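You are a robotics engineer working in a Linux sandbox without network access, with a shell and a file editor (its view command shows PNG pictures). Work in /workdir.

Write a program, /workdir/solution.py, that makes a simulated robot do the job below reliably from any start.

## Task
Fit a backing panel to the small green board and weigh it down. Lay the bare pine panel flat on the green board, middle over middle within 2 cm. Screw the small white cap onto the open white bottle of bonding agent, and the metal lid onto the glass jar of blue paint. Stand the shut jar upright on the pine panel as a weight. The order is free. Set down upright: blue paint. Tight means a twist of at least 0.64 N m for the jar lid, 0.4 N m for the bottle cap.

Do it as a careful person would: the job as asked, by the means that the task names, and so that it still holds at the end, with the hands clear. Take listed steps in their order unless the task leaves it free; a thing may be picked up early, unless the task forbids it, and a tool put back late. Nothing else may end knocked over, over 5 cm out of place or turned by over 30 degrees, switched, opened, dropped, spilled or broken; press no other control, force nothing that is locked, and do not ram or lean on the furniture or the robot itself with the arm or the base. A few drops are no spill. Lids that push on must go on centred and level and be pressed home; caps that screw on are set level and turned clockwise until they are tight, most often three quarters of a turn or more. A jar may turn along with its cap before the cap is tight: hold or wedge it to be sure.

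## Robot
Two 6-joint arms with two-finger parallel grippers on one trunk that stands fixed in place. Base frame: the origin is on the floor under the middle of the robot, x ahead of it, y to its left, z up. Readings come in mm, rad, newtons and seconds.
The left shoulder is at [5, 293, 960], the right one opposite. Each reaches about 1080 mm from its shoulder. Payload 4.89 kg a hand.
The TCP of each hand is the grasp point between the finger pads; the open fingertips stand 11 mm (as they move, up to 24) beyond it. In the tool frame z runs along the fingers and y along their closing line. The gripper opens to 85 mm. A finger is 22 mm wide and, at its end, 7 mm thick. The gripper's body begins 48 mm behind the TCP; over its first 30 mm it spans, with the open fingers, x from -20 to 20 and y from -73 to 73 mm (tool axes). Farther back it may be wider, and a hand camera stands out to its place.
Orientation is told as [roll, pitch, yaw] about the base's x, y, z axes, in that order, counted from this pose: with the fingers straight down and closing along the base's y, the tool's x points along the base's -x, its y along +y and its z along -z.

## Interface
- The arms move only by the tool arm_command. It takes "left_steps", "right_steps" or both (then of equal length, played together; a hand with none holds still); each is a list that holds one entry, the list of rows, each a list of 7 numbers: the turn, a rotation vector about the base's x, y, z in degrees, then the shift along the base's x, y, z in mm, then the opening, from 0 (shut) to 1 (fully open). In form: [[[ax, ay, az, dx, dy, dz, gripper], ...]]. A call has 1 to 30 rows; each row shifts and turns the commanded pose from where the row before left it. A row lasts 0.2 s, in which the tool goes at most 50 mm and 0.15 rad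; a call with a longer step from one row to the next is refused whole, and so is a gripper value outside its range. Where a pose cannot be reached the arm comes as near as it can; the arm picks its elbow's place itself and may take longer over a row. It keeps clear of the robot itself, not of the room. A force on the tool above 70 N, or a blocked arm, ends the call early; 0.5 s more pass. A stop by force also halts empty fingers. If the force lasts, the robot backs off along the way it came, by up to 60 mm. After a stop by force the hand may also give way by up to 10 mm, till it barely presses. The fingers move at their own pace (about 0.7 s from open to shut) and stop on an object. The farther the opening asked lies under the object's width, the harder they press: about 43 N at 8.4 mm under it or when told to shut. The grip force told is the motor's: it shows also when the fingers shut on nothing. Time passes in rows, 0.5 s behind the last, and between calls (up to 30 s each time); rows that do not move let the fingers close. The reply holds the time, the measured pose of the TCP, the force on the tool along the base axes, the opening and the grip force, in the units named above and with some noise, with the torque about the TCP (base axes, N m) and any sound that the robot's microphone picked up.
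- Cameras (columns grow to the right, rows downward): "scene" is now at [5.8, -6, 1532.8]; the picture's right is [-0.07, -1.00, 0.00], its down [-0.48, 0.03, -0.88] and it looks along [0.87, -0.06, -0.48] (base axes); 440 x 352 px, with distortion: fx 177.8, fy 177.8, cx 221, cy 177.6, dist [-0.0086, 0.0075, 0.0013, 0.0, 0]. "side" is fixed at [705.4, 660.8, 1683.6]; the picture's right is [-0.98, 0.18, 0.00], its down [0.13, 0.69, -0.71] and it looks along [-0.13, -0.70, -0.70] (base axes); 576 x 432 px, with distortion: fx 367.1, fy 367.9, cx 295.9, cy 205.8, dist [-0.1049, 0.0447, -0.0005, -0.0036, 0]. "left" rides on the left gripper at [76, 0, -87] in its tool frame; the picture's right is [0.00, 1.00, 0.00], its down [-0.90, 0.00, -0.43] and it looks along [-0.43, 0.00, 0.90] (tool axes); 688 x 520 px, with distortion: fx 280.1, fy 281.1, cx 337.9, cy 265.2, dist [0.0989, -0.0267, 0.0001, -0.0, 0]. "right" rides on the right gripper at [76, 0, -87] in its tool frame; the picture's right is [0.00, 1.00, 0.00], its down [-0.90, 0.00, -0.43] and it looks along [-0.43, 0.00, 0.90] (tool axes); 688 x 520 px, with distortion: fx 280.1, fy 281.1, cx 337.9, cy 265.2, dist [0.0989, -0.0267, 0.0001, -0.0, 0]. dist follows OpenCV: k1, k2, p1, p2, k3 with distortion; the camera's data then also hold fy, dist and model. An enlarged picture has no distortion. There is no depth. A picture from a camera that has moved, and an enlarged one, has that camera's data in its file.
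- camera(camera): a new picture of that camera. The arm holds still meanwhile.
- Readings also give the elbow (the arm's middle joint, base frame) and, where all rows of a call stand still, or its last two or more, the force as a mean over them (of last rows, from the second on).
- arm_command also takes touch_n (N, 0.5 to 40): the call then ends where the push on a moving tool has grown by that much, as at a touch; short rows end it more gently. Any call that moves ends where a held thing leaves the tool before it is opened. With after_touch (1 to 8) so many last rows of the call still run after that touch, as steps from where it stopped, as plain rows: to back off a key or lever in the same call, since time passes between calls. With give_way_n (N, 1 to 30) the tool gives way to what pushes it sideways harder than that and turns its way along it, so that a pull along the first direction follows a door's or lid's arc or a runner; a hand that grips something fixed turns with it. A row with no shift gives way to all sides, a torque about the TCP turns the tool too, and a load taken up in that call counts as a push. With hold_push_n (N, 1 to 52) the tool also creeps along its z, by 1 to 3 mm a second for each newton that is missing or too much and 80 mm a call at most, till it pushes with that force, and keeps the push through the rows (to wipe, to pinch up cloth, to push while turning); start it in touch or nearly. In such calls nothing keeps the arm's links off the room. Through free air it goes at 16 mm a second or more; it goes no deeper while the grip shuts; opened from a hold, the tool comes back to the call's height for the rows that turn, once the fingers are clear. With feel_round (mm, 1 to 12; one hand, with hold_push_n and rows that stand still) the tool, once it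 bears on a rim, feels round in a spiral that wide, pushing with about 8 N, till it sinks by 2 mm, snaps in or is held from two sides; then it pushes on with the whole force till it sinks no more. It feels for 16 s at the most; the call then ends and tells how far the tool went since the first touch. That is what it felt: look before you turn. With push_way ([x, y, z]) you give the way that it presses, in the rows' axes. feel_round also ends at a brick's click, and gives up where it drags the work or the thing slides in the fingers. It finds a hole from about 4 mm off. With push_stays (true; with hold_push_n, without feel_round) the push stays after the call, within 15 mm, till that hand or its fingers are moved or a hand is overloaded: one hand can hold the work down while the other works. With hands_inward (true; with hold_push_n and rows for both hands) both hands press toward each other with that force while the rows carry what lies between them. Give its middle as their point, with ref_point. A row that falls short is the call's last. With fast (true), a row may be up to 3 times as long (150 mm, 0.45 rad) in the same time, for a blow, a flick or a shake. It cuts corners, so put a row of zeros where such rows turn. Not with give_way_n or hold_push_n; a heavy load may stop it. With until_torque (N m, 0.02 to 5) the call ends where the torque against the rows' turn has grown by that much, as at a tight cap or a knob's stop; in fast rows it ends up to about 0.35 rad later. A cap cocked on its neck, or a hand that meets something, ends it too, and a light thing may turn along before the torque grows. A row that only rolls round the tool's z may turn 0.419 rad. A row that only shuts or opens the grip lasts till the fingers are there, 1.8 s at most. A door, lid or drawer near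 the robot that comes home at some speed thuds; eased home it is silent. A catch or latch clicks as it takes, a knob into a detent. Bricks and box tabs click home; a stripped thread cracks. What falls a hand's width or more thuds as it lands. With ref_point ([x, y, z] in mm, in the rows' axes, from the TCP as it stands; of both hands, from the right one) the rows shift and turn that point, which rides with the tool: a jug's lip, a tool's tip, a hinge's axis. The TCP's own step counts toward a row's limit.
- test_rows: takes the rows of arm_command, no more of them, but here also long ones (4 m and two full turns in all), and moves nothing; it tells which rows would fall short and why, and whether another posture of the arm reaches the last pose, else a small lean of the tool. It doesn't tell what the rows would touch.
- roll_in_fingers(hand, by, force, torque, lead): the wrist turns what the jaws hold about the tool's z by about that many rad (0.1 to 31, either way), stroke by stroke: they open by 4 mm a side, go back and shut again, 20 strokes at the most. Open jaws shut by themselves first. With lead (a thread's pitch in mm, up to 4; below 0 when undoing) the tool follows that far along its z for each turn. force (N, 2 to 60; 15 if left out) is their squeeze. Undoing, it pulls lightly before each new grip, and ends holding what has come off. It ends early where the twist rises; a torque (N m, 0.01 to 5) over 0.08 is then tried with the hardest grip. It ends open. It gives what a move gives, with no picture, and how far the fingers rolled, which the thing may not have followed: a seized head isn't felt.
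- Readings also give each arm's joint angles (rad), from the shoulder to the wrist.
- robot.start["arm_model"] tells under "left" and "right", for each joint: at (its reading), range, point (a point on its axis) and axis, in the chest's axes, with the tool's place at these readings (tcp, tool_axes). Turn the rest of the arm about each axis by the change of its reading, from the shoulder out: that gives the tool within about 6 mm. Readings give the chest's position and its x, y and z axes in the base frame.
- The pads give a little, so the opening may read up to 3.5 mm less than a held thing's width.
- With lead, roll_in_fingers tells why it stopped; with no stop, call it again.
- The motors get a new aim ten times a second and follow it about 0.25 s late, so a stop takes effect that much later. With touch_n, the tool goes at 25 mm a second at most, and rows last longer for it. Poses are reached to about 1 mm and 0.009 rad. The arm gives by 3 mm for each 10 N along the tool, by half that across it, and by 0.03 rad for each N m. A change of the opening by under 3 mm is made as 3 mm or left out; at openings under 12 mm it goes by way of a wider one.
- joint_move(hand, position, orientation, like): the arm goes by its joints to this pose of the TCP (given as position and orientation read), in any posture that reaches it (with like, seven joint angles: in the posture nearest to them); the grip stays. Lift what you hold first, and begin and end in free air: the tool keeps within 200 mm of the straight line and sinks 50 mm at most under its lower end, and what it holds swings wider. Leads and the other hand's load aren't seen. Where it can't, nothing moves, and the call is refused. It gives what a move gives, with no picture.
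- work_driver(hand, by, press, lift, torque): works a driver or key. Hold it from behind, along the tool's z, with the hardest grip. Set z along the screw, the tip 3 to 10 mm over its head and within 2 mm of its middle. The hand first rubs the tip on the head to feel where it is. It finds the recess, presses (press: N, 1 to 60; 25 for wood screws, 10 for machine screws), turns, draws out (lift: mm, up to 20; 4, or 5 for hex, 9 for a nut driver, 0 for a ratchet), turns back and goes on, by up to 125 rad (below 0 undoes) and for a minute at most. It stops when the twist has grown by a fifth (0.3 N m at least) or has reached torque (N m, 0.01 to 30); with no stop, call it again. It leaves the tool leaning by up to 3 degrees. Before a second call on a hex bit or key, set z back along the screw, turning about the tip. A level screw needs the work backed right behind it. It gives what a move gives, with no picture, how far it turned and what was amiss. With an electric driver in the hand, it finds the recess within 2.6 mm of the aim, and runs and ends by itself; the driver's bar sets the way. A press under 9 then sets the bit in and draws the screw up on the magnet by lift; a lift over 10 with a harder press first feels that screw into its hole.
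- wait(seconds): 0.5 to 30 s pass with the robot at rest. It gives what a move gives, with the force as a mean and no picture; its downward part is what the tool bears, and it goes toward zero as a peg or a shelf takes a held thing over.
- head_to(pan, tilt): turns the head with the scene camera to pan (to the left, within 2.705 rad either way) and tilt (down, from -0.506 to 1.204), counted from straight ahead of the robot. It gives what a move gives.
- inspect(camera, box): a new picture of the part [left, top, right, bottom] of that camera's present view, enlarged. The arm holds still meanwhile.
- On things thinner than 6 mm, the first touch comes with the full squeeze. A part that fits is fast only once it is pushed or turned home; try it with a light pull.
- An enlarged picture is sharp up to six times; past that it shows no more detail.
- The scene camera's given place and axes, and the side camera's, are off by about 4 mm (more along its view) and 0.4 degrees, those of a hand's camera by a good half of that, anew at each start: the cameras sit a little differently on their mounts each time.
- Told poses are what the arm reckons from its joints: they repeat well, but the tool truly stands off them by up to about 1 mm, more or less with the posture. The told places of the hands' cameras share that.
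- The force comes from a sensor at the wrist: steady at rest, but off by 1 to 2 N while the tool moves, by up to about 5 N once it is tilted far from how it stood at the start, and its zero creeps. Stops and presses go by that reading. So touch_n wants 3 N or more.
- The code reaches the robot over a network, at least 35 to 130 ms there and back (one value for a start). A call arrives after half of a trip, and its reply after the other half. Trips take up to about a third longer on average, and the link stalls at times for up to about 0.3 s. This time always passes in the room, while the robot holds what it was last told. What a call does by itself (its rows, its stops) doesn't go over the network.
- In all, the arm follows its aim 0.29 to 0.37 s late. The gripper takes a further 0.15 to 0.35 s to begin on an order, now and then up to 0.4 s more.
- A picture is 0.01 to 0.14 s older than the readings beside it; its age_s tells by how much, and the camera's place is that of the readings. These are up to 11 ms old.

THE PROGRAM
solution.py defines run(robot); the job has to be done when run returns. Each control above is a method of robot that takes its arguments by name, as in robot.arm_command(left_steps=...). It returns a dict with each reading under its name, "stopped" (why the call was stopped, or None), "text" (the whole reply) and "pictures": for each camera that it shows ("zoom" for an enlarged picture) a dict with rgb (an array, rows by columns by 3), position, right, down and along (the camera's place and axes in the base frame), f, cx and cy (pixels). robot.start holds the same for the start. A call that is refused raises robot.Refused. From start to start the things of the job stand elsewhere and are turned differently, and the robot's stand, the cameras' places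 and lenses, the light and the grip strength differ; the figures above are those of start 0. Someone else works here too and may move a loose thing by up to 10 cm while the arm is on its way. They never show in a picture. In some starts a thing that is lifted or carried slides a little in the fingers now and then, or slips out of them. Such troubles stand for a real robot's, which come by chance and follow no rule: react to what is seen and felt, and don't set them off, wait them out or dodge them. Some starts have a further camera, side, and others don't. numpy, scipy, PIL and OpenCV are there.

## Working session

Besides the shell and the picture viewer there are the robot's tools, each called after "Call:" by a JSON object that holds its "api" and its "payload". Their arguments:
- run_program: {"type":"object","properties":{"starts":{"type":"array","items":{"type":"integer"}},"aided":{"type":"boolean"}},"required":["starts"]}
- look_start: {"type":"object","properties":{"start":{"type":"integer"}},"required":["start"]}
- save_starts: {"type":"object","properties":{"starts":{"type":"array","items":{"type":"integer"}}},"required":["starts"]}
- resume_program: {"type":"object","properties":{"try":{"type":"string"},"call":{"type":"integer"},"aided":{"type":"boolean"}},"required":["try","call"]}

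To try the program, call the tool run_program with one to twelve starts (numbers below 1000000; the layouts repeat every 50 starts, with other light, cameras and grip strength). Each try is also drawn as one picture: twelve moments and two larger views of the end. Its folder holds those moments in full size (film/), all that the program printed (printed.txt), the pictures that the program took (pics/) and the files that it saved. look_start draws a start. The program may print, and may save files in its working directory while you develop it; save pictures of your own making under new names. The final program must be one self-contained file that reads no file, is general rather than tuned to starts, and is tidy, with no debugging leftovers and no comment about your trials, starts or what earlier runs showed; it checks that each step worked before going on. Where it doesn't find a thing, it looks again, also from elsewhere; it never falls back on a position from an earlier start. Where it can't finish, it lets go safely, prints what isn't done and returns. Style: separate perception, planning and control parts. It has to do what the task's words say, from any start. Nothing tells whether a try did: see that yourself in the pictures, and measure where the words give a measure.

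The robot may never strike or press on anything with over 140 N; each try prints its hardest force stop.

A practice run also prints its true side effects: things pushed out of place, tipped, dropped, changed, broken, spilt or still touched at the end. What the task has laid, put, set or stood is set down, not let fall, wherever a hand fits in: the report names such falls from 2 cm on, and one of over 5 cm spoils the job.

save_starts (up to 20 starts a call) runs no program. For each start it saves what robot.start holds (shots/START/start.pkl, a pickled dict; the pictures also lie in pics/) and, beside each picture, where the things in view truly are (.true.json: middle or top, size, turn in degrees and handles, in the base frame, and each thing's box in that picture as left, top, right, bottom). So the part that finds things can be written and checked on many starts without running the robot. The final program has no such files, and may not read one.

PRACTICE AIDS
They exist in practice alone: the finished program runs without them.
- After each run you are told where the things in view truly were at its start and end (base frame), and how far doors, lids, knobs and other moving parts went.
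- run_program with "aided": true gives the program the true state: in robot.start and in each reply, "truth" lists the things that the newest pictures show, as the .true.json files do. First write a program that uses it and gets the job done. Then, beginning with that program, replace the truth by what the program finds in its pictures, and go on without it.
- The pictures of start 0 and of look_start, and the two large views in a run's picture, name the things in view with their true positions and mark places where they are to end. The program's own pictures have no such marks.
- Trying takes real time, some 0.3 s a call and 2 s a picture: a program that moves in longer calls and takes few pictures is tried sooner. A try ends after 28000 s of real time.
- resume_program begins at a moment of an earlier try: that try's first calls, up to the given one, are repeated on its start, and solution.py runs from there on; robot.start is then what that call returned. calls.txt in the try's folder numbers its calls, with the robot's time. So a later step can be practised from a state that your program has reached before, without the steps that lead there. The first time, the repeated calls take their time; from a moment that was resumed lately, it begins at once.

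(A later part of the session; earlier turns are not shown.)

```bash
cd /workdir; cat src/30_scene.py src/31_steps.py
```

```text
# ======================================================================================================
# Planning: the scene and clear motions through it
# ======================================================================================================

CABINET_FRONT, CABINET_UNDERSIDE = 780.0, 1390.0
ROOMY = 25.0
HOME = {hand: tool_pose([400, 430 * SIDE[hand], 1230]) for hand in HANDS}


@dataclass(frozen=True)
class Scene:
    """The counter, the clutter on it (heights, and distances to it), the things by name and the arms by hand."""
    level: float
    edge: float
    clutter: np.ndarray
    to_clutter: np.ndarray
    things: dict
    arms: dict

    def __getitem__(self, shape):
        if shape.name not in self.things:
            raise NoWay(f"the {shape.name} is not to be seen")
        return self.things[shape.name]

    def with_thing(self, thing):
        return replace(self, things={**self.things, thing.shape.name: thing})

    def without(self, *shapes):
        names = [shape.name for shape in shapes]
        return replace(self, things={name: thing for name, thing in self.things.items() if name not in names})

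    def with_arm(self, arm):
        return replace(self, arms={**self.arms, arm.hand: arm})

    def clutter_gaps(self, points):
        layer = np.clip((points[..., 2] - self.level) // 10, 0, self.to_clutter.shape[2] - 1).astype(int)
        return self.to_clutter[(*ROOM_GRID.index(points), layer)]

    def others(self, thing):
        return list(self.without(thing.shape).things.values())

    def room_for(self, thing):
        """The least gap between a thing and all else on the counter."""
        skin = thing.skin()
        gaps = [min(other.distance(skin).min(), thing.distance(other.skin()).min()) for other in self.others(thing)]
        return min([self.clutter_gaps(skin).min(), *gaps])

    def arm_gap(self, hand, pose, opening):
        """The least room around an arm with its tool at this pose, ROOMY at the most; below 0 if it can't be there.

        The clutter's bulk is overrated, so it only ever makes a pose tight."""
        angles = arm_angles(hand, pose)
        if angles is None:
            return -99.0
        middles, radii = arm_balls(hand, angles)
        points = np.concatenate([pose.to_base(hand_points(opening)), middles])
        radii = np.concatenate([np.zeros(len(points) - len(radii)), radii])
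        if (box_distance(self.edge - points[:, 0], points[:, 2] - self.level) < radii + 1).any():
            return -99.0
        near_arms = [arm for arm in self.arms.values() if arm.hand != hand and norm(arm.tool.at - pose.at) < 500]
        gaps = [solid.distance(points) for solid in [*self.things.values(), *near_arms]]
        gaps.append(box_distance(CABINET_FRONT - points[:, 0], CABINET_UNDERSIDE - points[:, 2]))
        gaps.append(np.maximum(self.clutter_gaps(points), radii) + 5)
        return min(ROOMY, np.min(gaps - radii))

    def path_gap(self, hand, poses, opening):
        if not arm_follows(hand, poses):
            return -99.0
        return min(self.arm_gap(hand, pose, opening) for pose in poses)

    def relief(self, *arms):
        """How high a carried thing has to pass over each cell, with the hands of these arms in the way too."""
        ground, hands = ROOM_GRID.points(self.level), np.zeros(ROOM_GRID.shape)
        for arm in arms:
            points = arm.tool.to_base(hand_points(arm.opening))
            points = points[points[:, 0] > ROOM_GRID.LOW[0]]
            np.maximum.at(hands, ROOM_GRID.index(points), points[:, 2] - self.level)
        heights = np.maximum(ndimage.grey_dilation(self.clutter, size=(5, 5)), ndimage.grey_dilation(hands, size=(9, 9)))
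        for solid in self.things.values():
            heights = np.maximum(heights, (solid.top - self.level) * (solid.beside(ground) < 9))
        return heights


def make_scene(level, things, edge, clutter):
    """The scene with the arms at home; a block stands in for what a raised panel hides under itself."""
    filled = clutter[..., None] > np.arange(0, 300, 10)
    filled[-1, 0, 0] = True
    to_clutter = ndimage.distance_transform_edt(~filled, sampling=(ROOM_GRID.cell, ROOM_GRID.cell, 10))
    scene = Scene(level, edge, clutter, to_clutter, things, {hand: Arm(hand, HOME[hand], OPEN) for hand in HANDS})
    panel = things.get(PANEL.name)
    if panel and panel.at[2] > level + BOARD.height + 6:
        return scene.with_thing(Thing(Board("stand", 80.0, 80.0, panel.at[2] - level), np.append(panel.at[:2], level)))
    return scene


def arm_follows(hand, poses):
    """Whether the arm reaches all of these poses without a joint having to swing round."""
    angles = [arm_angles(hand, pose) for pose in poses]
    return all(each is not None for each in angles) and np.abs(np.diff(angles, axis=0)).max(initial=0) < 1.0


def line(start, goal, step=30.0, swing=0.12):
    """Poses along the straight way, from the start to the goal."""
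    distance, angle = start.gap(goal)
    count = max(math.ceil(distance / step), math.ceil(angle / swing - 1e-6))
    return [start.toward(goal, k / count) for k in range(count)] + [goal]


def smooth_path(poses, step):
    """The same way in steps of this length at the most, gathering speed at its start and losing it at its end."""
    along = np.cumsum([0.0] + [distance + 200 * angle + 1e-6 for distance, angle in map(Pose.gap, poses, poses[1:])])
    speeds = np.arange(1, math.ceil(along[-1] / step) + 5)
    speeds = np.minimum(np.minimum(speeds, speeds[::-1]), 5)
    places = np.interp(np.cumsum(speeds) / speeds.sum() * along[-1], along, np.arange(len(poses)))
    return poses[:1] + [poses[int(k)].toward(poses[math.ceil(k)], k % 1) for k in places]


def joint_line(hand, start, goal):
    """Poses along which all joints turn evenly from the start to the goal."""
    first, last = arm_angles(hand, start, spare=0.0), arm_angles(hand, goal, spare=0.0)
    if first is None or last is None:
        return line(start, goal)
    for count in itertools.count(max(1, math.ceil(np.abs(last - first).max() / 0.13)), 2):
        poses = [arm_chain(hand, angles)[1] for angles in np.linspace(first, last, count + 1)]
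        if all(distance < 42 and angle < 0.135 for distance, angle in map(Pose.gap, poses, poses[1:])):
            return poses


def plan_transit(scene, hand, start, goal, opening):
    """A way through free air and its least gap: direct if that is roomy, else higher and clear of the wall cabinet."""
    def way_out(pose, rise, height, front):
        risen = pose + UP * max(0.0, scene.level + rise - pose.at[2])
        gate = Pose(np.array([min(pose.at[0], front), pose.at[1], max(risen.at[2], scene.level + height)]), pose.axes)
        return line(pose, risen)[:-1] + line(risen, gate)[:-1] + [gate]

    wanted = min(20.0, scene.arm_gap(hand, start, opening), scene.arm_gap(hand, goal, opening)) - 1
    ways = []
    for detour in ((0, 0, 2e3), (200, 0, 2e3), (0, 230, 700), (170, 230, 700), (200, 280, 640), (280, 0, 2e3)):
        out, back = way_out(start, *detour), way_out(goal, *detour)
        poses = out[:-1] + joint_line(hand, out[-1], back[-1]) + back[-2::-1]
        ways.append((min(scene.arm_gap(hand, pose, opening) for pose in poses[1:]), poses))
        if ways[-1][0] >= wanted:
            break
    return max(ways, key=lambda way: way[0])


def needed_lift(relief, level, body, places):
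    """How far a body (points, as it stands) has to be lifted to pass at each of some places (shifts from there)."""
    body = body[body[:, 2] < level + relief.max()]
    under = relief[ROOM_GRID.index(body[:, :2] + places[..., None, :2])]
    return np.where(under > 0, level + under - body[:, 2], 0).max(-1, initial=0)


def plan_route(scene, hand, body, start, goal, radius):
    """Shifts that take a body from start to goal, low and round other things, and over them only where it must."""
    grid = Grid(10.0)
    relief = scene.relief(scene.arms[OTHER[hand]])
    lifts = np.array([needed_lift(relief, scene.level, body, row - start[:2]) for row in grid.xy])
    cost = 1 + np.minimum(lifts, 1) * 6 + lifts / 3
    cost += 0.5 * blur(cost, 1.2)
    cost[grid.xy[..., 0] < min(scene.edge + radius + 10, start[0] - 10, goal[0] - 10)] = 1e4
    way = grid.xy[tuple(np.array(cheapest_way(cost, grid.index(start), grid.index(goal))).T)]
    way = ndimage.gaussian_filter1d(np.vstack([start[:2], way[1:-1], goal[:2]]), 1.2, axis=0, mode="nearest")
    places = np.vstack([start[:2], way[1:-1], goal[:2]]) - start[:2]
    heights = np.maximum(needed_lift(relief, scene.level, body, places), 0)
    heights[-1] = max(heights[-1], goal[2] - start[2])
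    return np.column_stack([places, eased(heights + 12)])


def eased(heights):
    """Heights along a way, raised so that each rise comes early and none is steep."""
    heights = ndimage.maximum_filter1d(heights, 3)
    steps = np.arange(len(heights))
    return (heights - 15 * np.abs(steps[:, None] - steps)).max(1)


def cheapest_way(cost, start, goal):
    start, goal = tuple(map(int, start)), tuple(map(int, goal))
    before, queue = {}, [(0.0, start, None)]
    while goal not in before:
        total, cell, previous = heapq.heappop(queue)
        if cell not in before:
            before[cell] = previous
            for di, dj in itertools.product((-1, 0, 1), repeat=2):
                i, j = cell[0] + di, cell[1] + dj
                if 0 <= i < cost.shape[0] and 0 <= j < cost.shape[1] and (i, j) not in before:
                    heapq.heappush(queue, (total + cost[i, j] * math.hypot(di, dj), (i, j), cell))
    way = [goal]
    while way[-1] != start:
        way.append(before[way[-1]])
    return way[::-1]


# ======================================================================================================
# Planning: grips, places and carries for the steps of the job
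# ======================================================================================================

HOLDER, TURNER = "right", "left"
TIGHT_GAP = 4.0
ROLL_END = 2.75
VARIETY = np.random.default_rng(0)


@dataclass(frozen=True)
class Grip:
    """A hand's pose on a thing, the width it shuts on, and the shift from there to where it waits and looks.

    Where its own camera is too low to judge the distance, the other hand looks instead, from the lookout."""
    hand: str
    pose: Pose
    width: float
    back: np.ndarray
    lookout: Pose = None

    @property
    def opening(self):
        return min(OPEN, self.width + 28)

    def __add__(self, shift):
        return replace(self, pose=self.pose + shift)

    def gap(self, scene):
        return scene.path_gap(self.hand, [self.pose + self.back * share for share in (0, 0.3, 0.6, 1)], self.opening)


@dataclass(frozen=True)
class Carry:
    thing: Thing
    grip: Grip
    goal: np.ndarray
    onto: Thing = None


@dataclass(frozen=True)
class Shutting:
    container: Thing
    closure: Thing
    hold: Grip


@dataclass(frozen=True)
class Laying:
    leans: dict

    def paths(self, panel_poses, gap):
        return {hand: [pinch_pose(hand, pose, self.leans[hand], gap) for pose in panel_poses] for hand in HANDS}

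    def goals(self, panel_pose, gap):
        return {hand: pinch_pose(hand, panel_pose, self.leans[hand], gap) for hand in HANDS}


def top_grip(hand, thing, yaw, lean, camera_ahead):
    """A grip on a thing from above, with the pads' lowest corner at the low end of the part that it is carried by."""
    width, low = thing.shape.pinch
    pose = tool_pose(thing.at + UP * (low + 9 * math.cos(lean) + 11 * math.sin(lean)), yaw, lean)
    axes = pose.axes * ([-1, -1, 1] if camera_ahead else 1)
    return Grip(hand, Pose(pose.at - axes[:, 2] * (finger_reach(width) - 9), axes), width, -70 * axes[:, 2])


def side_grip(thing, yaw):
    """A low grip on a container's body from the front; the camera hangs down beyond the counter's edge."""
    pose = tool_pose(thing.at + UP * 44 - heading(yaw) * 3, yaw, rad(78))
    lookout = turner_pose(thing.at + UP * (thing.shape.height + 85), 0.0)
    return Grip(HOLDER, pose, 2 * thing.shape.radius, -80 * heading(yaw), lookout)


def best_first(rated):
    """The choices of (gap, cost, choice) that have room, best first; chance settles near ties, so retries differ."""
    merits = [(gap - cost + VARIETY.uniform(0, 1.5), choice) for gap, cost, choice in rated if gap >= TIGHT_GAP]
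    return [choice for _, choice in sorted(merits, key=lambda each: -each[0])]


def top_grips(scene, thing, goal, hands, leans, roll=0.0):
    """The grips that have room both where a thing stands and where it goes, best with the last joint near roll."""
    scene, rated = scene.without(thing.shape), []
    for hand, lean, yaw, camera_ahead in itertools.product(hands, leans, range(-180, 180, 15), (False, True)):
        grip = top_grip(hand, thing, rad(yaw), rad(lean), camera_ahead)
        there = grip + (goal - thing.at)
        if (lean or not camera_ahead) and arm_follows(hand, line(grip.pose, there.pose, 150)):
            angles = arm_angles(hand, grip.pose)
            strain = 0.5 * abs(angles[5] - roll) + 2 * abs(angles[4] - math.pi / 2) + 8 * max(0.0, 0.8 - angles[2])
            rated.append((min(grip.gap(scene), there.gap(scene)), lean / 15 + 5 * camera_ahead + strain, grip))
    return best_first(rated)


def carry_route(scene, hand, pose, thing, goal):
    """Shifts of a hand that carry a thing from where it is to just above a goal, or None."""
    scene, width = scene.without(thing.shape), thing.shape.pinch[0]
    body = np.concatenate([thing.skin(), pose.to_base(hand_points(width))])
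    shifts = plan_route(scene, hand, body, thing.at, goal, thing.shape.radius)
    return shifts if scene.path_gap(hand, [pose + shift for shift in shifts[::3]], width) > 2 else None


def lowest_carry(scene, thing, goal, grips):
    """The first of these grips with which a thing can be carried low to a goal, or else the least high."""
    best = None
    for grip in grips[:8]:
        shifts = carry_route(scene, grip.hand, grip.pose, thing, goal)
        if shifts is not None:
            excess = shifts[:, 2].max() - max(0.0, goal[2] - thing.at[2])
            if excess < 35:
                return Carry(thing, grip, goal)
            if best is None or excess < best[0] - 10:
                best = (excess, grip)
    if best is None:
        raise NoWay(f"no way to carry the {thing.shape.name}")
    return Carry(thing, best[1], goal)


def plan_carry(scene, thing, goal):
    return lowest_carry(scene, thing, goal, top_grips(scene, thing, goal, HANDS, [0, 15, 30, 45]))


def plan_fetching(scene, closure, container):
    """The turning hand's carry of a cap or lid to above the neck, level and with room to turn clockwise."""
    goal = container.at + UP * (container.shape.height + 16)
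    around = scene.without(*(other.shape for other in scene.others(closure) if other.bears(closure)))
    return lowest_carry(scene, closure, goal, top_grips(around, closure, goal, [TURNER], [0], ROLL_END))


def turner_pose(place, roll):
    """The turning hand, fingers down at a place, with its last joint at this angle."""
    angles = arm_angles(TURNER, tool_pose(place), spare=-1.0)
    if angles is None:
        raise NoWay("the turning hand does not reach the container")
    return tool_pose(place, roll - angles[5])


def plan_hold(scene, container, closure):
    """The holding grip that leaves most room for itself and for the hand that turns: (gap, grip)."""
    scene = scene.without(container.shape, *(other.shape for other in scene.others(container) if container.bears(other)))
    seated = container.at + UP * (container.shape.height - 9 + finger_reach(closure.pinch[0]))
    rated = []
    for yaw in (0, 10, 20, 30) if container.at[0] < scene.edge + 80 else ():
        grip = side_grip(container, rad(yaw))
        gap = grip.gap(scene)
        if gap >= TIGHT_GAP and arm_follows(TURNER, [grip.lookout]):
            sweep = [turner_pose(seated, roll) for roll in np.linspace(-2.8, 2.8, 9)]
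            gap = min(gap, scene.without(closure).path_gap(TURNER, sweep, min(OPEN, closure.pinch[0] + 12)))
            rated.append((gap, abs(yaw - 12) / 5, (gap, grip)))
    for choice in best_first(rated):
        return choice
    raise NoWay(f"no room to hold the {container.shape.name}")


def plan_shutting(scene, shape, closure):
    """Shut a container where it stands if it can be held there, else first carry it to the counter's front edge."""
    container = scene[shape]

    def shutting(there):
        gap, hold = plan_hold(scene, there, closure)
        plan_fetching(scene.with_thing(there).with_arm(Arm(HOLDER, hold.pose, hold.width)), scene[closure], there)
        return Shutting(there, scene[closure], hold)

    with suppress(NoWay):
        return shutting(container)
    rated = []
    for y in np.arange(-240, 241, 15.0):
        there = replace(container, at=np.array([scene.edge + 69, y, scene.level]))
        room = min(scene.room_for(there), 50)
        with suppress(NoWay):
            if room > 12:
                rated.append((plan_hold(scene, there, closure)[0], norm(there.at - container.at) / 100 - room / 5, there))
    for there in best_first(rated)[:5]:
        with suppress(NoWay):
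            shutting(there)
            return plan_carry(scene, container, there.at)
    raise NoWay(f"no place to shut the {shape.name}")


def plan_standing(scene):
    return replace(plan_carry(scene, scene[JAR], scene[PANEL].at + UP * PANEL.height), onto=scene[PANEL])


def plan_return(scene, shape, place):
    """Carry a thing back to the place it was taken from, or as near to that as there is room."""
    thing = scene[shape]
    shifts = [np.zeros(3)] + [25 * heading(rad(angle)) for angle in range(0, 360, 60)]
    rated = [(min(scene.room_for(replace(thing, at=place + shift)), 30), norm(shift) / 5, place + shift) for shift in shifts]
    for goal in best_first(rated)[:4]:
        with suppress(NoWay):
            return plan_carry(scene, thing, goal)
    raise NoWay(f"no way to put the {shape.name} back")


def plan_parking(scene, thing, wanted):
    """A roomy place for a thing that is in the way, such that the wanted step can be planned."""
    places = [np.array([x, y, scene.level]) for x in np.arange(scene.edge + 90, 900, 30) for y in np.arange(-240, 241, 30)]
    rated = [(min(scene.room_for(replace(thing, at=place)), 90), norm(place - thing.at) / 20, place) for place in places]
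    tried = [thing.at]
    for place in best_first(rated):
        if min(norm(place - other) for other in tried) > 70 and len(tried) < 7:
            tried.append(place)
            with suppress(NoWay):
                wanted(scene.with_thing(replace(thing, at=place)))
                return plan_carry(scene, thing, place)
    raise NoWay(f"no place to put the {thing.shape.name} aside")


def pinch_pose(hand, panel_pose, lean, gap):
    """The panel is wider than the jaws, so each hand bears on a long side with the tips of its open fingers."""
    tips = tool_pose([0, SIDE[hand] * (PANEL.width / 2 + gap), 12], -SIDE[hand] * math.pi / 2, lean)
    return panel_pose.carrying(tips + tips.axes @ [11, 0, -finger_reach(OPEN)])


def laid_on(board):
    return Thing(PANEL, board.at + UP * BOARD.height, board.yaw)


def panel_route(scene, laying, start, goal):
    """The panel's poses on a straight way from the start to 60 mm above the goal, low over what lies between."""
    relief = scene.without(PANEL).relief()
    way = line(*(pose + UP * (scene.level - pose.at[2]) for pose in (start, goal)), 15.0)
    lifts = []
    for pose in way:
        hands = [tool.to_base(hand_points(OPEN)) for tool in laying.goals(pose, 0).values()]
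        lifts.append(needed_lift(relief, scene.level, np.concatenate([pose.to_base(PANEL.skin()), *hands]), np.zeros(2)))
    lifts[0] = max(lifts[0], start.at[2] - scene.level)
    lifts[-1] = max(lifts[-1], goal.at[2] - scene.level + 45)
    return [start] + [pose + UP * lift for pose, lift in zip(way, eased(np.array(lifts) + 15))]


def pinch_gap(scene, hand, lean, panel_pose):
    around = replace(scene.without(PANEL, BOARD), arms={})
    return min(around.arm_gap(hand, pinch_pose(hand, panel_pose + UP * rise, lean, 8), OPEN) for rise in (0, 30, 60, 90))


def plan_laying(scene):
    """How far each hand leans outward so that both have room at the panel and at the board."""
    ends = scene[PANEL].pose, laid_on(scene[BOARD]).pose
    if any(scene[shape].bears(other) for shape in (PANEL, BOARD) for other in scene.without(PANEL, BOARD).things.values()
           if isinstance(other.shape, Round)):
        raise NoWay("something stands on the panel or on the board")
    leans = {hand: best_first([(min(pinch_gap(scene, hand, rad(lean), pose) for pose in ends), abs(lean - 24) / 2, rad(lean))
                               for lean in (12, 20, 28, 36)]) for hand in HANDS}
    if not all(leans.values()):
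        raise NoWay("no room to take the panel between the hands")
    return Laying({hand: choices[0] for hand, choices in leans.items()})


def plan_next(scene, planners):
    """The first of the named steps that has room or, if none has, a carry that makes room for one: (name, plan)."""
    reasons = []
    for name, planner in planners.items():
        try:
            return name, planner(scene)
        except NoWay as reason:
            reasons.append(str(reason))
    for (name, planner), thing in itertools.product(planners.items(), scene.things.values()):
        if isinstance(thing.shape, Round) and (thing.at[2] < scene.level + 10 or planner is plan_laying):
            with suppress(NoWay):
                planner(scene.without(thing.shape))
                return name, plan_parking(scene, thing, planner)
    raise NoWay("; ".join(reasons))
```

```bash
cd /workdir; cat src/40_arms.py src/50_hands.py
```

```text
# ======================================================================================================
# Control: the arms and their cameras
# ======================================================================================================

STILL = np.zeros(6)
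ROWS_PER_CALL = 30


def steps_along(poses):
    """The turn (degrees) and shift from each pose to the next."""
    return [np.concatenate([np.degrees(turn_vector(b.axes @ a.axes.T)), b.at - a.at]) for a, b in zip(poses, poses[1:])]


def twist(degrees):
    """A step that turns about the vertical; clockwise is below zero."""
    return np.array([0, 0, degrees, 0, 0, 0])


class Arms:
    """Moves both arms and keeps their latest readings."""

    def __init__(self, robot):
        self.robot, self.reading = robot, robot.start
        self.asked = dict.fromkeys(HANDS, OPEN)
        self.lenses = {hand: Lens() for hand in HANDS}

    def read(self, hand, name):
        return np.array(self.reading[f"{hand}_{name}"], float)

    def pose(self, hand):
        axes = Rotation.from_euler("xyz", self.read(hand, "orientation")).as_matrix() @ FINGERS_DOWN
        return Pose(self.read(hand, "position"), axes)

    def opening(self, hand):
        return float(self.read(hand, "opening"))

    def view(self, hand):
        return View(self.robot.camera(camera=hand)["pictures"][hand], self.opening(hand), self.lenses[hand])

    def play(self, steps, **options):
        """Play each hand's steps together; return why the robot stopped them early, or None."""
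        count = max(map(len, steps.values()))
        rows = {hand: [[*map(float, step), self.asked[hand] / OPEN] for step in own + [STILL] * (count - len(own))]
                for hand, own in steps.items()}
        for first in range(0, count, ROWS_PER_CALL):
            part = {f"{hand}_steps": [own[first:first + ROWS_PER_CALL]] for hand, own in rows.items()}
            try:
                self.reading = self.robot.arm_command(**part, **options)
            except self.robot.Refused as refusal:
                raise Trouble(f"a motion was refused: {refusal}") from refusal
            if self.reading["stopped"]:
                break
        return self.reading["stopped"]

    def follow(self, paths, **options):
        """Take each hand along its poses, the first of which is where it is."""
        stopped = self.play({hand: steps_along(poses) + [STILL] for hand, poses in paths.items()}, **options)
        if stopped:
            raise Trouble(stopped)
        if any(self.pose(hand).gap(poses[-1])[0] > 10 for hand, poses in paths.items()):
            raise Trouble("an arm fell short of its aim")

    def move(self, goals, step=30.0, **options):
        """Take each hand straight to its goal."""
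        self.follow({hand: line(self.pose(hand), goal, step) for hand, goal in goals.items()}, **options)

    def settle(self, goals):
        """Take each hand straight to a near goal, and make up for what it misses by."""
        for _ in range(3):
            misses = [self.pose(hand).gap(goal) for hand, goal in goals.items()]
            if all(distance < 0.8 and angle < 0.01 for distance, angle in misses):
                break
            self.move(goals, 10.0)

    def approach(self, goals):
        """Go slowly to goals that lie close to things; a touch on the way is trouble."""
        self.move(goals, 5.0, touch_n=8)
        self.settle(goals)

    def feel_along(self, hands, shift):
        """Shift the hands gently until they meet resistance; return whether they did."""
        count = math.ceil(norm(shift) / 1.25)
        return bool(self.play(dict.fromkeys(hands, [np.append(np.zeros(3), shift / count)] * count), touch_n=4))

    def rest(self):
        """Stand still for a moment, so that the forces are read as means."""
        self.reading = self.robot.wait(seconds=0.5)

    def undo_thread(self, hand):
        try:
            self.reading = self.robot.roll_in_fingers(hand=hand, by=-12, force=40, lead=-3)
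        except self.robot.Refused as refusal:
            raise Trouble(f"unscrewing was refused: {refusal}") from refusal

    def set_opening(self, hand, opening):
        self.asked[hand] = opening
        self.play({hand: [STILL]})

    def holds(self, hand, width):
        return width - 6 < self.opening(hand) < width + 3


# ======================================================================================================
# Control: carrying out the planned steps
# ======================================================================================================

NEAR = 15.0
SEATED_DEPTH = {CAP: 3.0, LID: 5.5}     # how far a closure's foot at least lies under the rim when it sits on the thread
HOME_DEPTH = 9.5                        # and when it is screwed down
SNUG_TORQUE = {CAP: 0.12, LID: 0.2}
LEAST_TORQUE = {CAP: 0.4, LID: 0.64}


@dataclass(frozen=True)
class Load:
    """A thing in a grip: where it was taken from, and the place of its foot in the tool frame."""
    grip: Grip
    thing: Thing
    foot: np.ndarray

    def placed(self, tool):
        return replace(self.thing, at=tool.to_base(self.foot))


class Pinch:
    """Both hands at the panel, whose pose they keep track of."""
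    FORCE = 9.0

    def __init__(self, arms, laying, pose):
        self.arms, self.laying, self.pose = arms, laying, pose
        self.gap, self.idle = 0.0, None

    def squeeze(self):
        apart = self.arms.read("left", "force") - self.arms.read("right", "force")
        return (apart - self.idle) @ self.pose.axes[:, 1] / 2

    def holds(self):
        self.arms.rest()
        return self.squeeze() > self.FORCE / 3

    def take(self):
        arms = self.arms
        arms.approach(self.laying.goals(self.pose, 8))
        arms.rest()
        self.idle = arms.read("left", "force") - arms.read("right", "force")
        arms.move(self.laying.goals(self.pose, 0), 2.0)
        self.press()

    def press(self):
        self.gap = 0.0
        self.arms.rest()
        while (missing := self.FORCE - self.squeeze()) > 1.5:
            if self.gap < -7:
                raise Trouble("the panel is not between the hands")
            inward = min(2.0, missing / 2.6)
            self.shift_outward(-inward)
            self.gap -= inward

    def shift_outward(self, distance):
        count = math.ceil(abs(distance) / 2)
        step = np.concatenate([np.zeros(3), self.pose.axes[:, 1] * distance / count])
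        self.arms.play({hand: [SIDE[hand] * step] * count + [STILL] * 3 for hand in HANDS})

    def follow(self, poses, step=25.0):
        poses = smooth_path(poses, step)
        try:
            self.arms.follow(self.laying.paths(poses, self.gap))
        finally:
            tool = self.arms.pose("left").at
            self.pose = min(poses[::-1], key=lambda pose: norm(self.laying.goals(pose, 0)["left"].at - tool) // 5)

    def set_down(self, goal):
        """Lower the panel to a goal; return whether it has met something there."""
        self.follow([self.pose, goal + UP * max(8.0, self.pose.at[2] - goal.at[2]), goal + UP * 8], 10.0)
        height = self.arms.pose("left").at[2]
        touched = self.arms.feel_along(HANDS, UP * -16)
        self.pose += UP * (self.arms.pose("left").at[2] - height)
        return touched

    def let_go(self):
        if self.idle is not None:
            self.shift_outward(7 - self.gap)
        self.arms.move({hand: self.arms.pose(hand) + UP * 80 for hand in HANDS}, 15.0)


class Worker:
    """Carries out planned steps, checks by sight and feel as it goes, and keeps track of where things should be."""

    def __init__(self, arms):
        self.arms, self.planned = arms, None
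        self.taken_from = {}

    @property
    def scene(self):
        arms = {hand: Arm(hand, self.arms.pose(hand), self.arms.opening(hand)) for hand in HANDS}
        return replace(self.planned, arms=arms)

    def look(self, hands):
        return [self.arms.view(hand) for hand in hands]

    def locate(self, views, thing):
        """The thing's exact place, as the hands see it from close by."""
        found = Sight(views, self.planned.others(thing)).locate(thing)
        if found is None:
            raise Trouble(f"the {thing.shape.name} is not where it was expected")
        self.planned = self.planned.with_thing(found)
        return found

    def confirm(self, views, thing):
        found = self.locate(views, thing)
        if norm(found.at - thing.at) > NEAR:
            raise Trouble(f"the {thing.shape.name} has been moved")
        return found

    def travel(self, hand, goal, opening):
        gap, poses = plan_transit(self.scene, hand, self.arms.pose(hand), goal, opening)
        if gap < 3:
            raise NoWay(f"no clear way for the {hand} hand")
        self.arms.asked[hand] = opening
        self.arms.follow({hand: poses})

    def go_home(self):
        """Take both hands clear by the roomiest way there is, and by feel where that is tight."""
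        for hand in HANDS:
            if self.arms.pose(hand).gap(HOME[hand])[0] > NEAR:
                gap, poses = plan_transit(self.scene, hand, self.arms.pose(hand), HOME[hand], self.arms.asked[hand])
                self.arms.follow({hand: poses}, **({"touch_n": 10} if gap < 0 else {}))

    @contextmanager
    def gripping(self, grip, thing):
        """Look where exactly a thing is and shut the hand on it; after the block, let go and draw back."""
        arms, hand = self.arms, grip.hand
        self.travel(hand, grip.pose + grip.back, grip.opening)
        if grip.lookout:
            self.travel(OTHER[hand], grip.lookout, OPEN)
        found = self.confirm(self.look([OTHER[hand] if grip.lookout else hand]), thing)
        pose = grip.pose + (found.at - thing.at)
        arms.move({hand: pose + grip.back})
        try:
            arms.approach({hand: pose})
            arms.set_opening(hand, 0)
            if not arms.holds(hand, grip.width):
                raise Trouble(f"the {thing.shape.name} is not between the fingers")
            yield Load(grip, found, arms.pose(hand).to_local(found.at))
        finally:
            arms.set_opening(hand, min(arms.opening(hand) + 4, grip.opening))
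            arms.set_opening(hand, grip.opening)
            arms.move({hand: arms.pose(hand) + grip.back}, 10.0)

    def holds(self, load):
        return self.arms.holds(load.grip.hand, load.grip.width)

    def bring(self, load, goal):
        """Carry a held thing to just above a goal."""
        hand = load.grip.hand
        pose = self.arms.pose(hand)
        shifts = carry_route(self.scene, hand, pose, load.placed(pose), goal)
        if shifts is None:
            raise NoWay(f"no way to carry the {load.thing.shape.name}")
        self.arms.follow({hand: smooth_path([pose] + [pose + shift for shift in shifts], 16.0)})
        if not self.holds(load):
            raise Trouble(f"the {load.thing.shape.name} has slipped out")
        self.planned = self.planned.with_thing(load.placed(self.arms.pose(hand)))

    def set_down(self, load, goal):
        """Lower a held thing until it touches, and a little more, so that the hand no longer bears its weight."""
        arms, hand = self.arms, load.grip.hand
        arms.move({hand: arms.pose(hand) + (goal + UP * 10 - load.placed(arms.pose(hand)).at)}, 10.0)
        if not arms.feel_along([hand], UP * -20):
            raise Trouble(f"nothing was felt under the {load.thing.shape.name}")
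        arms.move({hand: arms.pose(hand) + UP * -4})
        self.planned = self.planned.with_thing(replace(load.thing, at=goal))

    @contextmanager
    def putting_back(self, load):
        """If the block meets trouble while the thing is still held, set that down where it came from."""
        try:
            yield
        except Trouble:
            self.arms.rest()
            if self.holds(load):
                self.bring(load, load.thing.at)
                self.set_down(load, load.thing.at)
            raise

    def carry(self, plan):
        with self.gripping(plan.grip, plan.thing) as load, self.putting_back(load):
            self.taken_from.setdefault(load.thing.shape.name, load.thing.at)
            goal = plan.goal
            self.bring(load, goal)
            if plan.onto:
                goal = goal + self.confirm(self.look([plan.grip.hand]), plan.onto).at - plan.onto.at
            self.set_down(load, goal)

    def lay(self, plan):
        arms, panel = self.arms, self.planned[PANEL]
        for hand, pose in plan.goals(panel.pose + UP * 90, 8).items():
            self.travel(hand, pose, OPEN)
        origin = self.confirm(self.look(HANDS), panel).pose
        arms.move(plan.goals(origin + UP * 90, 8))
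        pinch = Pinch(arms, plan, origin)
        try:
            pinch.take()
            try:
                self.lay_on_board(pinch)
            except Trouble:
                if pinch.holds():
                    pinch.follow(panel_route(self.scene, plan, pinch.pose, origin))
                    pinch.set_down(origin)
                    self.planned = self.planned.with_thing(panel)
                raise
        finally:
            pinch.let_go()

    def lay_on_board(self, pinch):
        """Lay the held panel on the board, and follow the board if it is moved meanwhile."""
        for _ in range(4):
            board = self.planned[BOARD]
            if min(pinch_gap(self.scene, hand, lean, laid_on(board).pose) for hand, lean in pinch.laying.leans.items()) < 2:
                break
            pinch.follow(panel_route(self.scene, pinch.laying, pinch.pose, laid_on(board).pose))
            if not pinch.holds():
                raise Trouble("the panel has slipped out")
            self.planned = self.planned.with_thing(Thing(PANEL, pinch.pose.at, board.yaw))
            found = self.locate(self.look(HANDS), board)
            if norm(found.at - board.at) < NEAR:
                panel = laid_on(found)
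                touched = pinch.set_down(panel.pose)
                self.planned = self.planned.with_thing(panel)
                board = Sight(self.look(HANDS), self.planned.others(board)).board_under(panel, self.planned.level)
                if touched and norm(board.at - found.at) < 10:
                    return
                self.planned = self.planned.with_thing(board)
                pinch.press()
        raise Trouble("the green board has been moved")

    def shut(self, plan):
        shape = plan.closure.shape
        with self.gripping(plan.hold, plan.container) as held:
            container = held.thing
            fetch = plan_fetching(self.scene, plan.closure, container)
            with self.gripping(fetch.grip, plan.closure) as closure:
                if container.bears(closure.thing):
                    self.unscrew()
                with self.putting_back(closure):
                    self.bring(closure, fetch.goal)
                    idle = self.arms.read(TURNER, "moment")[2]
                    height = self.set_on(container, closure)
                self.planned = self.planned.without(shape)
                if container.top - self.run_down(shape, height) < HOME_DEPTH:
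                    raise Trouble(f"the {shape.name} has jammed before it was down")
                self.tighten(shape, idle)
        self.planned = self.planned.with_thing(replace(container, shape=SHUT[container.shape.name]))

    def unscrew(self):
        """Lift a closure that sits badly off its container, and unscrew it if a light pull does not free it."""
        arms = self.arms
        if arms.feel_along([TURNER], UP * 15):
            arms.undo_thread(TURNER)
            arms.set_opening(TURNER, 0)
            arms.move({TURNER: arms.pose(TURNER) + UP * 15}, 2.0, touch_n=10)

    def set_on(self, container, closure):
        """Set the closure, held above the neck, down so that it sits on the thread; return the height of its foot."""
        arms, shape, views = self.arms, closure.thing.shape, self.look([TURNER])
        tool = views[0].tool
        foot = tool.to_local(Sight(views).refine(closure.placed(tool), rises=(-4, -2, 0, 2, 4)).at)
        neck = Sight(views, self.planned.others(container)).refine(container).at + UP * container.shape.height
        above = tool_pose(neck + UP * 5, math.atan2(-tool.axes[1, 0], -tool.axes[0, 0]))

        def depth():
            return neck[2] - arms.pose(TURNER).to_base(foot)[2]

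        arms.settle({TURNER: above + above.axes @ -foot})
        if arms.feel_along([TURNER], UP * -20) and depth() < SEATED_DEPTH[shape]:
            arms.play({TURNER: [STILL] * 3}, hold_push_n=8, feel_round=4)
        if not SEATED_DEPTH[shape] < depth() < 14 or not self.holds(closure):
            raise Trouble(f"the {shape.name} does not sit on the neck")
        return neck[2] - depth()

    def regrip(self, shape, roll, opening):
        """Open, turn the hand back to this angle of its last joint, and shut to this opening."""
        arms = self.arms
        arms.set_opening(TURNER, min(OPEN, shape.pinch[0] + 12))
        back = math.degrees(roll - arms.read(TURNER, "joint angles")[-1])
        count = math.ceil(abs(back) / 20)
        arms.play({TURNER: [twist(back / count)] * count + [STILL] * 2})
        arms.set_opening(TURNER, opening)

    def run_down(self, shape, height):
        """Turn the closure clockwise, stroke by stroke, until it gets snug; return the height of its foot then."""
        arms, light = self.arms, shape.pinch[0] - 2.5
        arms.set_opening(TURNER, light)
        for _ in range(4):
            above = arms.pose(TURNER).at[2] - height
            count = max(1, int(math.degrees(arms.read(TURNER, "joint angles")[-1] + ROLL_END) / 10.5))
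            stopped = arms.play({TURNER: [twist(-10.5)] * count}, hold_push_n=6, until_torque=SNUG_TORQUE[shape])
            height = arms.pose(TURNER).at[2] - above
            if stopped:
                return height
            self.regrip(shape, ROLL_END, light)
        raise Trouble(f"the {shape.name} turns and turns without getting tight")

    def tighten(self, shape, idle):
        """Turn on in small steps with the hardest grip until the wrist feels well over the least torque."""
        arms = self.arms
        wanted, torques = 1.4 * LEAST_TORQUE[shape], [0.0]
        arms.set_opening(TURNER, 0)
        while torques[-1] < wanted and len(torques) < 16:
            roll = arms.read(TURNER, "joint angles")[-1]
            if roll < -ROLL_END - 0.1:
                self.regrip(shape, roll + math.pi, 0)
            arms.play({TURNER: [twist(-np.clip((wanted - torques[-1]) / 0.05, 1.5, 3))] + [STILL] * 3})
            torques.append(arms.read(TURNER, "moment")[2] - idle)
        if max(torques) < 1.1 * LEAST_TORQUE[shape]:
            raise Trouble(f"the {shape.name} did not get tight")
```

```bash
cd /workdir; cat src/60_job.py dev/tail.py dev/sv.py dev/steps.sh dev/show.sh; ls runs | tail -40
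```

```text
# ======================================================================================================
# The job: look, choose the next step, do it, and look again
# ======================================================================================================

# Place, yaw and lean (degrees) from which the left hand looks at the counter; the right hand mirrors them.
STATIONS = (((600, 340, 1230), 0, 18), ((620, 135, 1230), 0, 16), ((720, 230, 1150), -80, 0))
FURTHER_STATIONS = (((690, 150, 1170), -25, 25), ((560, 450, 1180), 10, 20))
ROUNDS, TRIES_PER_STEP = 30, 4


class Job:
    def __init__(self, robot):
        self.arms = Arms(robot)
        self.worker = Worker(self.arms)
        self.level, self.scene = None, None
        self.shut, self.failures = set(), Counter()

    def look_from(self, stations):
        views = []
        for (x, y, z), yaw, lean in stations:
            poses = {hand: tool_pose([x, y * SIDE[hand], z], rad(yaw) * SIDE[hand], rad(lean)) for hand in HANDS}
            self.arms.move(poses, 45.0)
            views += [self.arms.view(hand) for hand in HANDS]
        return views

    def shapes(self):
        containers = [SHUT[shape.name] if shape.name in self.shut else shape for shape in (BOTTLE, JAR)]
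        return [*containers, PANEL, BOARD, *(closure for name, closure in CLOSURE.items() if name not in self.shut)]

    def survey(self):
        """Find all things anew; where one is missing, look from further places too."""
        expected = {}
        if self.scene:
            self.worker.go_home()
            expected = self.worker.planned.things
        self.arms.asked = dict.fromkeys(HANDS, OPEN)
        views = self.look_from(STATIONS)
        if self.level is None:
            self.level = calibrate(views, list(self.arms.lenses.values()))
        things = find_things(views, self.level, self.shapes(), expected)
        if len(things) < len(self.shapes()):
            views += self.look_from(FURTHER_STATIONS)
            things = find_things(views, self.level, self.shapes(), expected)
        self.arms.move(HOME, 45.0)
        cover = covered_counter(views, self.level, things.values())
        edge = front_edge(cover)
        self.scene = make_scene(self.level, things, edge, clutter_heights(views, cover, self.level, edge))
        self.worker.planned = self.scene

    def undone(self):
        """What is still to do, each with its planner, or with None while it has to wait for another step."""
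        things = self.scene.things if self.scene else {}

        def lies_on(upper, lower, within):
            upper, lower = things.get(upper.name), things.get(lower.name)
            return upper and lower and abs(upper.at[2] - lower.top) < 5 and norm((upper.at - lower.at)[:2]) < within

        laid, jar_shut, bottle_shut = lies_on(PANEL, BOARD, 13), JAR.name in self.shut, BOTTLE.name in self.shut
        bottle, place = things.get(BOTTLE.name), self.worker.taken_from.get(BOTTLE.name)
        steps = [("lay the panel on the green board", laid, plan_laying),
                 ("shut the paint jar", jar_shut, partial(plan_shutting, shape=JAR, closure=LID)),
                 ("stand the jar on the panel", lies_on(JAR, PANEL, 18), plan_standing if laid and jar_shut else None),
                 ("shut the bottle", bottle_shut, partial(plan_shutting, shape=BOTTLE, closure=CAP)),
                 ("put the bottle back", place is None or bottle and norm(bottle.at - place) < 35,
                  partial(plan_return, shape=BOTTLE, place=place) if bottle_shut else None)]
        return {name: planner for name, done, planner in steps if not done}

    def open_steps(self):
        """The steps that may be tried now; one that has failed comes after the others."""
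        steps = [(name, planner) for name, planner in self.undone().items()
                 if planner and self.failures[name] < TRIES_PER_STEP]
        return dict(sorted(steps, key=lambda step: self.failures[step[0]] // 2))

    def do(self, plan):
        if isinstance(plan, Carry):
            self.worker.carry(plan)
        elif isinstance(plan, Laying):
            self.worker.lay(plan)
        else:
            self.worker.shut(plan)
            self.shut.add(plan.container.shape.name)

    def advance(self):
        """Look and take one step; return whether there was anything left to try."""
        tried = self.open_steps()
        try:
            self.survey()
            tried = self.open_steps()
            if tried:
                name, plan = plan_next(self.scene, tried)
                tried = [name]
                self.do(plan)
        except Trouble as trouble:
            print("Trouble:", trouble)
            self.failures.update(list(tried))
        return bool(tried)

    def stand_clear(self):
        with suppress(Trouble):
            if self.scene:
                self.worker.go_home()


def run(robot):
    job = Job(robot)
    for _ in range(ROUNDS):
        if not job.advance():
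            break
    job.stand_clear()
    print("Not done: " + "; ".join(job.undone()) if job.undone() else "The job is done.")


# ---------------------------------------------------------------- DEBUG TAIL (dev only)
import pickle, time, traceback, os
_print = print
LOG = open('log.txt', 'w', buffering=1)
def print(*a, **k):
    _print(*a, file=LOG)
    if str(a[0]).startswith(('Trouble', 'Not done', 'The job', 'END')): _print(*a)
np.set_printoptions(precision=2, suppress=True, linewidth=200)
TN = {'pine panel': 'pine sample board', 'green board': 'green sample board', 'bottle': 'spare bonding agent bottle',
      'paint jar': 'blue paint jar', 'jar lid': 'jar lid', 'bottle cap': 'bottle cap'}
DBG = dict(truth={}, n=0, clock=0, views=[], moved={})
def _tat(name):
    t = DBG['truth'].get(TN[name])
    return None if t is None else np.array([*t['centre'][:2], t['foot_top_z'][0]])
def _err(th):
    t = _tat(th.shape.name)
    if t is None: return ''
    T = DBG['truth'][TN[th.shape.name]]
    return f"err {th.at - t}" + (f" dyaw {np.degrees(wrap(th.yaw - rad(T['yaw']), math.pi)):.1f}" if isinstance(th.shape, Board) else '') + (f" TILT {T['tilt']}" if T['tilt'] > 2 else '')
class Spy:
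    def __init__(s, r): s.r = r; s.start = r.start; s.Refused = r.Refused; s.note(r.start)
    def note(s, rep):
        for t in rep.get('truth') or []:
            o = DBG['truth'].get(t['name'])
            if o and t['name'] in TN.values() and norm(np.array(o['centre']) - t['centre']) > 15:
                print(f"      truth: {t['name'][-10:]} {o['centre']} -> {t['centre']} tilt {t['tilt']}")
            DBG['truth'][t['name']] = t
    def __getattr__(s, name):
        def call(**k):
            DBG['n'] += 1
            rep = getattr(s.r, name)(**k)
            if 'clock' in rep:
                DBG['clock'] = rep['clock']; DBG.setdefault('M', []).append(rep['left_moment'][2])
                hs = [h for h in HANDS if h + '_steps' in k] or HANDS
                ex = [l for l in rep['text'].split('\n') if not l.startswith(('left', 'right', 'chest', 'head pan', 'clock', 'stopped'))]
                o = {a: b for a, b in k.items() if not a.endswith('_steps')}
                print(f"   #{DBG['n']} t{rep['clock']:.0f}", *[f"{h[0]}{len(k.get(h + '_steps', [[]])[0])} {rep[h + '_position']} F{rep[h + '_force']} M{rep[h + '_moment'][2]} op{rep[h + '_opening']} g{rep[h + '_grip_force']} q{rep[h + '_joint angles'][-1]:.2f}" for h in hs], o or '', (rep['stopped'] or '')[:150], ex or '')
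            s.note(rep)
            return rep
        return call
_view = Arms.view
def view(self, hand):
    pic = self.robot.camera(camera=hand)["pictures"][hand]
    v = View(pic, self.opening(hand), self.lenses[hand])
    v.rec = dict(pic=pic, op=self.opening(hand), hand=hand, truth=dict(DBG['truth']), n=DBG['n'])
    return v
Arms.view = view
def _dump(tag, views, **more):
    pickle.dump(dict(log=[v.rec for v in views], lens=[(v.lens.error, v.lens.tint) for v in views], truth=dict(DBG['truth']), **more), open(f"{DBG['n']:03d}_{tag}.pkl", 'wb'))
_look = Worker.look
def look(self, hands):
    s = _look(self, hands); _dump('look', s, level=self.planned.level, things={k: (t.at, t.yaw, t.shape.height) for k, t in self.planned.things.items()}); return s
Worker.look = look
_track = Sight.track
def track(self, thing, *a, **k):
    r = _track(self, thing, *a, **k)
    if len(self.views) <= 2: print(f"  track {thing.shape.name} moved {r[0].at - thing.at} support {r[1]:.2f} {_err(r[0])}")
    return r
Sight.track = track
_find = find_things
def find_things(views, level, shapes, *a, **k):
    t = time.process_time(); th = _find(views, level, shapes, *a, **k)
    print(f"SURVEY #{DBG['n']} t{DBG['clock']:.0f} level {level:.1f} cpu {time.process_time() - t:.1f}", 'MISSING' * (len(th) < len(shapes)), [s.name for s in shapes if s.name not in th] or '')
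    for x in th.values(): print(f"  {x.shape.name} {x.at} {Sight(views).support(x):.2f} {_err(x)}")
    _dump('survey', views, level=level, shapes=[(s.name, s.height) for s in shapes])
    return th
_do = Job.do
def do(self, plan):
    if isinstance(plan, Carry):
        z = plan.grip.pose.axes[:, 2]
        print('STEP carry', plan.thing.shape.name, plan.thing.at, '->', plan.goal, plan.grip.hand, 'lean %.0f' % np.degrees(np.arccos(min(1, -z[2]))))
    elif isinstance(plan, Laying): print('STEP lay', np.degrees(list(plan.leans.values())))
    else: print('STEP shut', plan.container.shape.name)
    _do(self, plan)
Job.do = do
_rd = Worker.run_down
def run_down(self, shape, height):
    top = self.planned[JAR if shape is LID else BOTTLE].top
    h = _rd(self, shape, height); print(f'  depths {top - height:.1f} -> {top - h:.1f}'); return h
Worker.run_down = run_down
_ti = Worker.tighten
def tighten(self, shape, idle):
    DBG['M'] = []
    try: _ti(self, shape, idle)
    finally: print('  torques', shape.name, np.array(DBG['M']) - idle)
Worker.tighten = tighten
_bu = Sight.board_under
def board_under(self, panel, level):
    r = _bu(self, panel, level)
    if len(self.views) <= 2: print(f"  under {r.at - panel.at} {_err(r)}")
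    return r
Sight.board_under = board_under
_run = run
def run(robot):
    try: _run(Spy(robot))
    except Exception: traceback.print_exc(file=__import__('sys').stdout); raise
    print('END t', DBG['clock'], 'cpu %.0f' % time.process_time())
from pl import *
S=build()
from dataclasses import replace
from functools import partial
def load(path):
    D=pickle.load(open(path,'rb')); views=[]
    for L,(e,t) in zip(D['log'],D['lens']):
        lens=S.Lens(); lens.error,lens.tint=e,t
        views.append(S.View(L['pic'],L['op'],lens))
    return views,D
ALL=[S.BOTTLE,S.JAR,S.PANEL,S.BOARD,S.CAP,S.LID,S.SHUT_BOTTLE,S.SHUT_JAR]
def scene_from(path):
    views,D=load(path); level=D['level']
    shapes=[[s for s in ALL if (s.name,s.height)==k][0] for k in D['shapes']]
    things=S.find_things(views,level,shapes,{})
    cover=S.covered_counter(views,level,things.values()); e=S.front_edge(cover)
    return S.make_scene(level,things,e,S.clutter_heights(views,cover,level,e)),views,cover
#!/bin/bash
# one line of steps per run
for d in "$@"; do echo -n "$(basename $d): "; grep -E '^(STEP|Trouble|SURVEY.*MISS|Not done)|depths|torques' $d/log.txt | awk '/^STEP carry/{printf "%s:%s/%s ", $3=="paint"?"J":"B", $(NF-2), $NF; next} /^STEP lay/{printf "lay "; next} /^STEP shut/{printf "shut "; next} /depths/{printf "(%s>%s ", $2,$4; next} /torques/{gsub(/\]/,""); printf "%s) ", $NF; next} {printf "<<%s>> ", substr($0,1,70)}'; echo " feel=$(grep -c feel_round $d/log.txt)"; done
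#!/bin/bash
# brief log of a run
grep -v '^   #' $1/log.txt | awk '/^SURVEY/{print; s=1; next} /^  (bottle|paint|pine|green|jar)/{next} {print}' | grep -v 'support 0.[0-3]' | cut -c1-170
015_start106
016_start106
017_start102
017_start105
017_start109
017_start114
018_start115
018_start116
018_start117
018_start118
018_start119
018_start150
018_start151
018_start152
018_start153
018_start154
018_start155
018_start156
019_start154
020_start20
020_start21
020_start22
020_start23
020_start24
020_start25
020_start26
020_start27
020_start28
020_start29
021_start24
022_start24
023_start24
024_start24
025_start24
026_start124
026_start174
026_start224
026_start274
026_start324
026_start74
```

```bash
cd /workdir; ls runs/020_start28 runs/020_start23 | head -60; cat dev/pl.py
```

```text
runs/020_start23:
009_survey.pkl
014_look.pkl
026_look.pkl
030_look.pkl
043_survey.pkl
046_look.pkl
067_survey.pkl
071_look.pkl
077_look.pkl
084_look.pkl
118_survey.pkl
121_look.pkl
127_look.pkl
143_survey.pkl
146_look.pkl
167_survey.pkl
171_look.pkl
176_look.pkl
182_look.pkl
211_survey.pkl
214_look.pkl
235_survey.pkl
calls.txt
film
film.png
log.txt
pics
printed.txt
solution.py

runs/020_start28:
009_survey.pkl
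012_look.pkl
034_survey.pkl
038_look.pkl
044_look.pkl
051_look.pkl
084_survey.pkl
087_look.pkl
109_survey.pkl
114_look.pkl
119_look.pkl
125_look.pkl
156_survey.pkl
159_look.pkl
179_survey.pkl
189_survey.pkl
199_survey.pkl
209_survey.pkl
219_survey.pkl
calls.txt
film
film.png
log.txt
pics
printed.txt
solution.py
import sys,glob,pickle,time,types
sys.path.insert(0,'/workdir/dev')
def build(upto='99'):
    src=''.join(open(f).read() for f in sorted(glob.glob('/workdir/src/*.py')) if f.split('/')[-1][:2]<=upto)
    m=types.ModuleType('sol'); sys.modules['sol']=m
    open('/tmp/sol_build.py','w').write(src)
    exec(compile(src,'/tmp/sol_build.py','exec'),m.__dict__); return m
from util import save,hcat,vcat,rpy2R,np,cv2,BOT,CAP,JAR,LID,PINE,GREEN
np.set_printoptions(precision=2,suppress=True,linewidth=180)
def survey(S,path,cal=True):
    D=pickle.load(open(path,'rb')); lenses={h:S.Lens() for h in S.HANDS}
    views=[S.View(L['pic'],L['op'],lenses[L['hand']]) for L in D['log']]
    level=S.calibrate(views,list(lenses.values())) if cal else 910
    return views,lenses,level,D['truth']
SURV=sorted(glob.glob('/workdir/runs/007_*/survey.pkl'))
```

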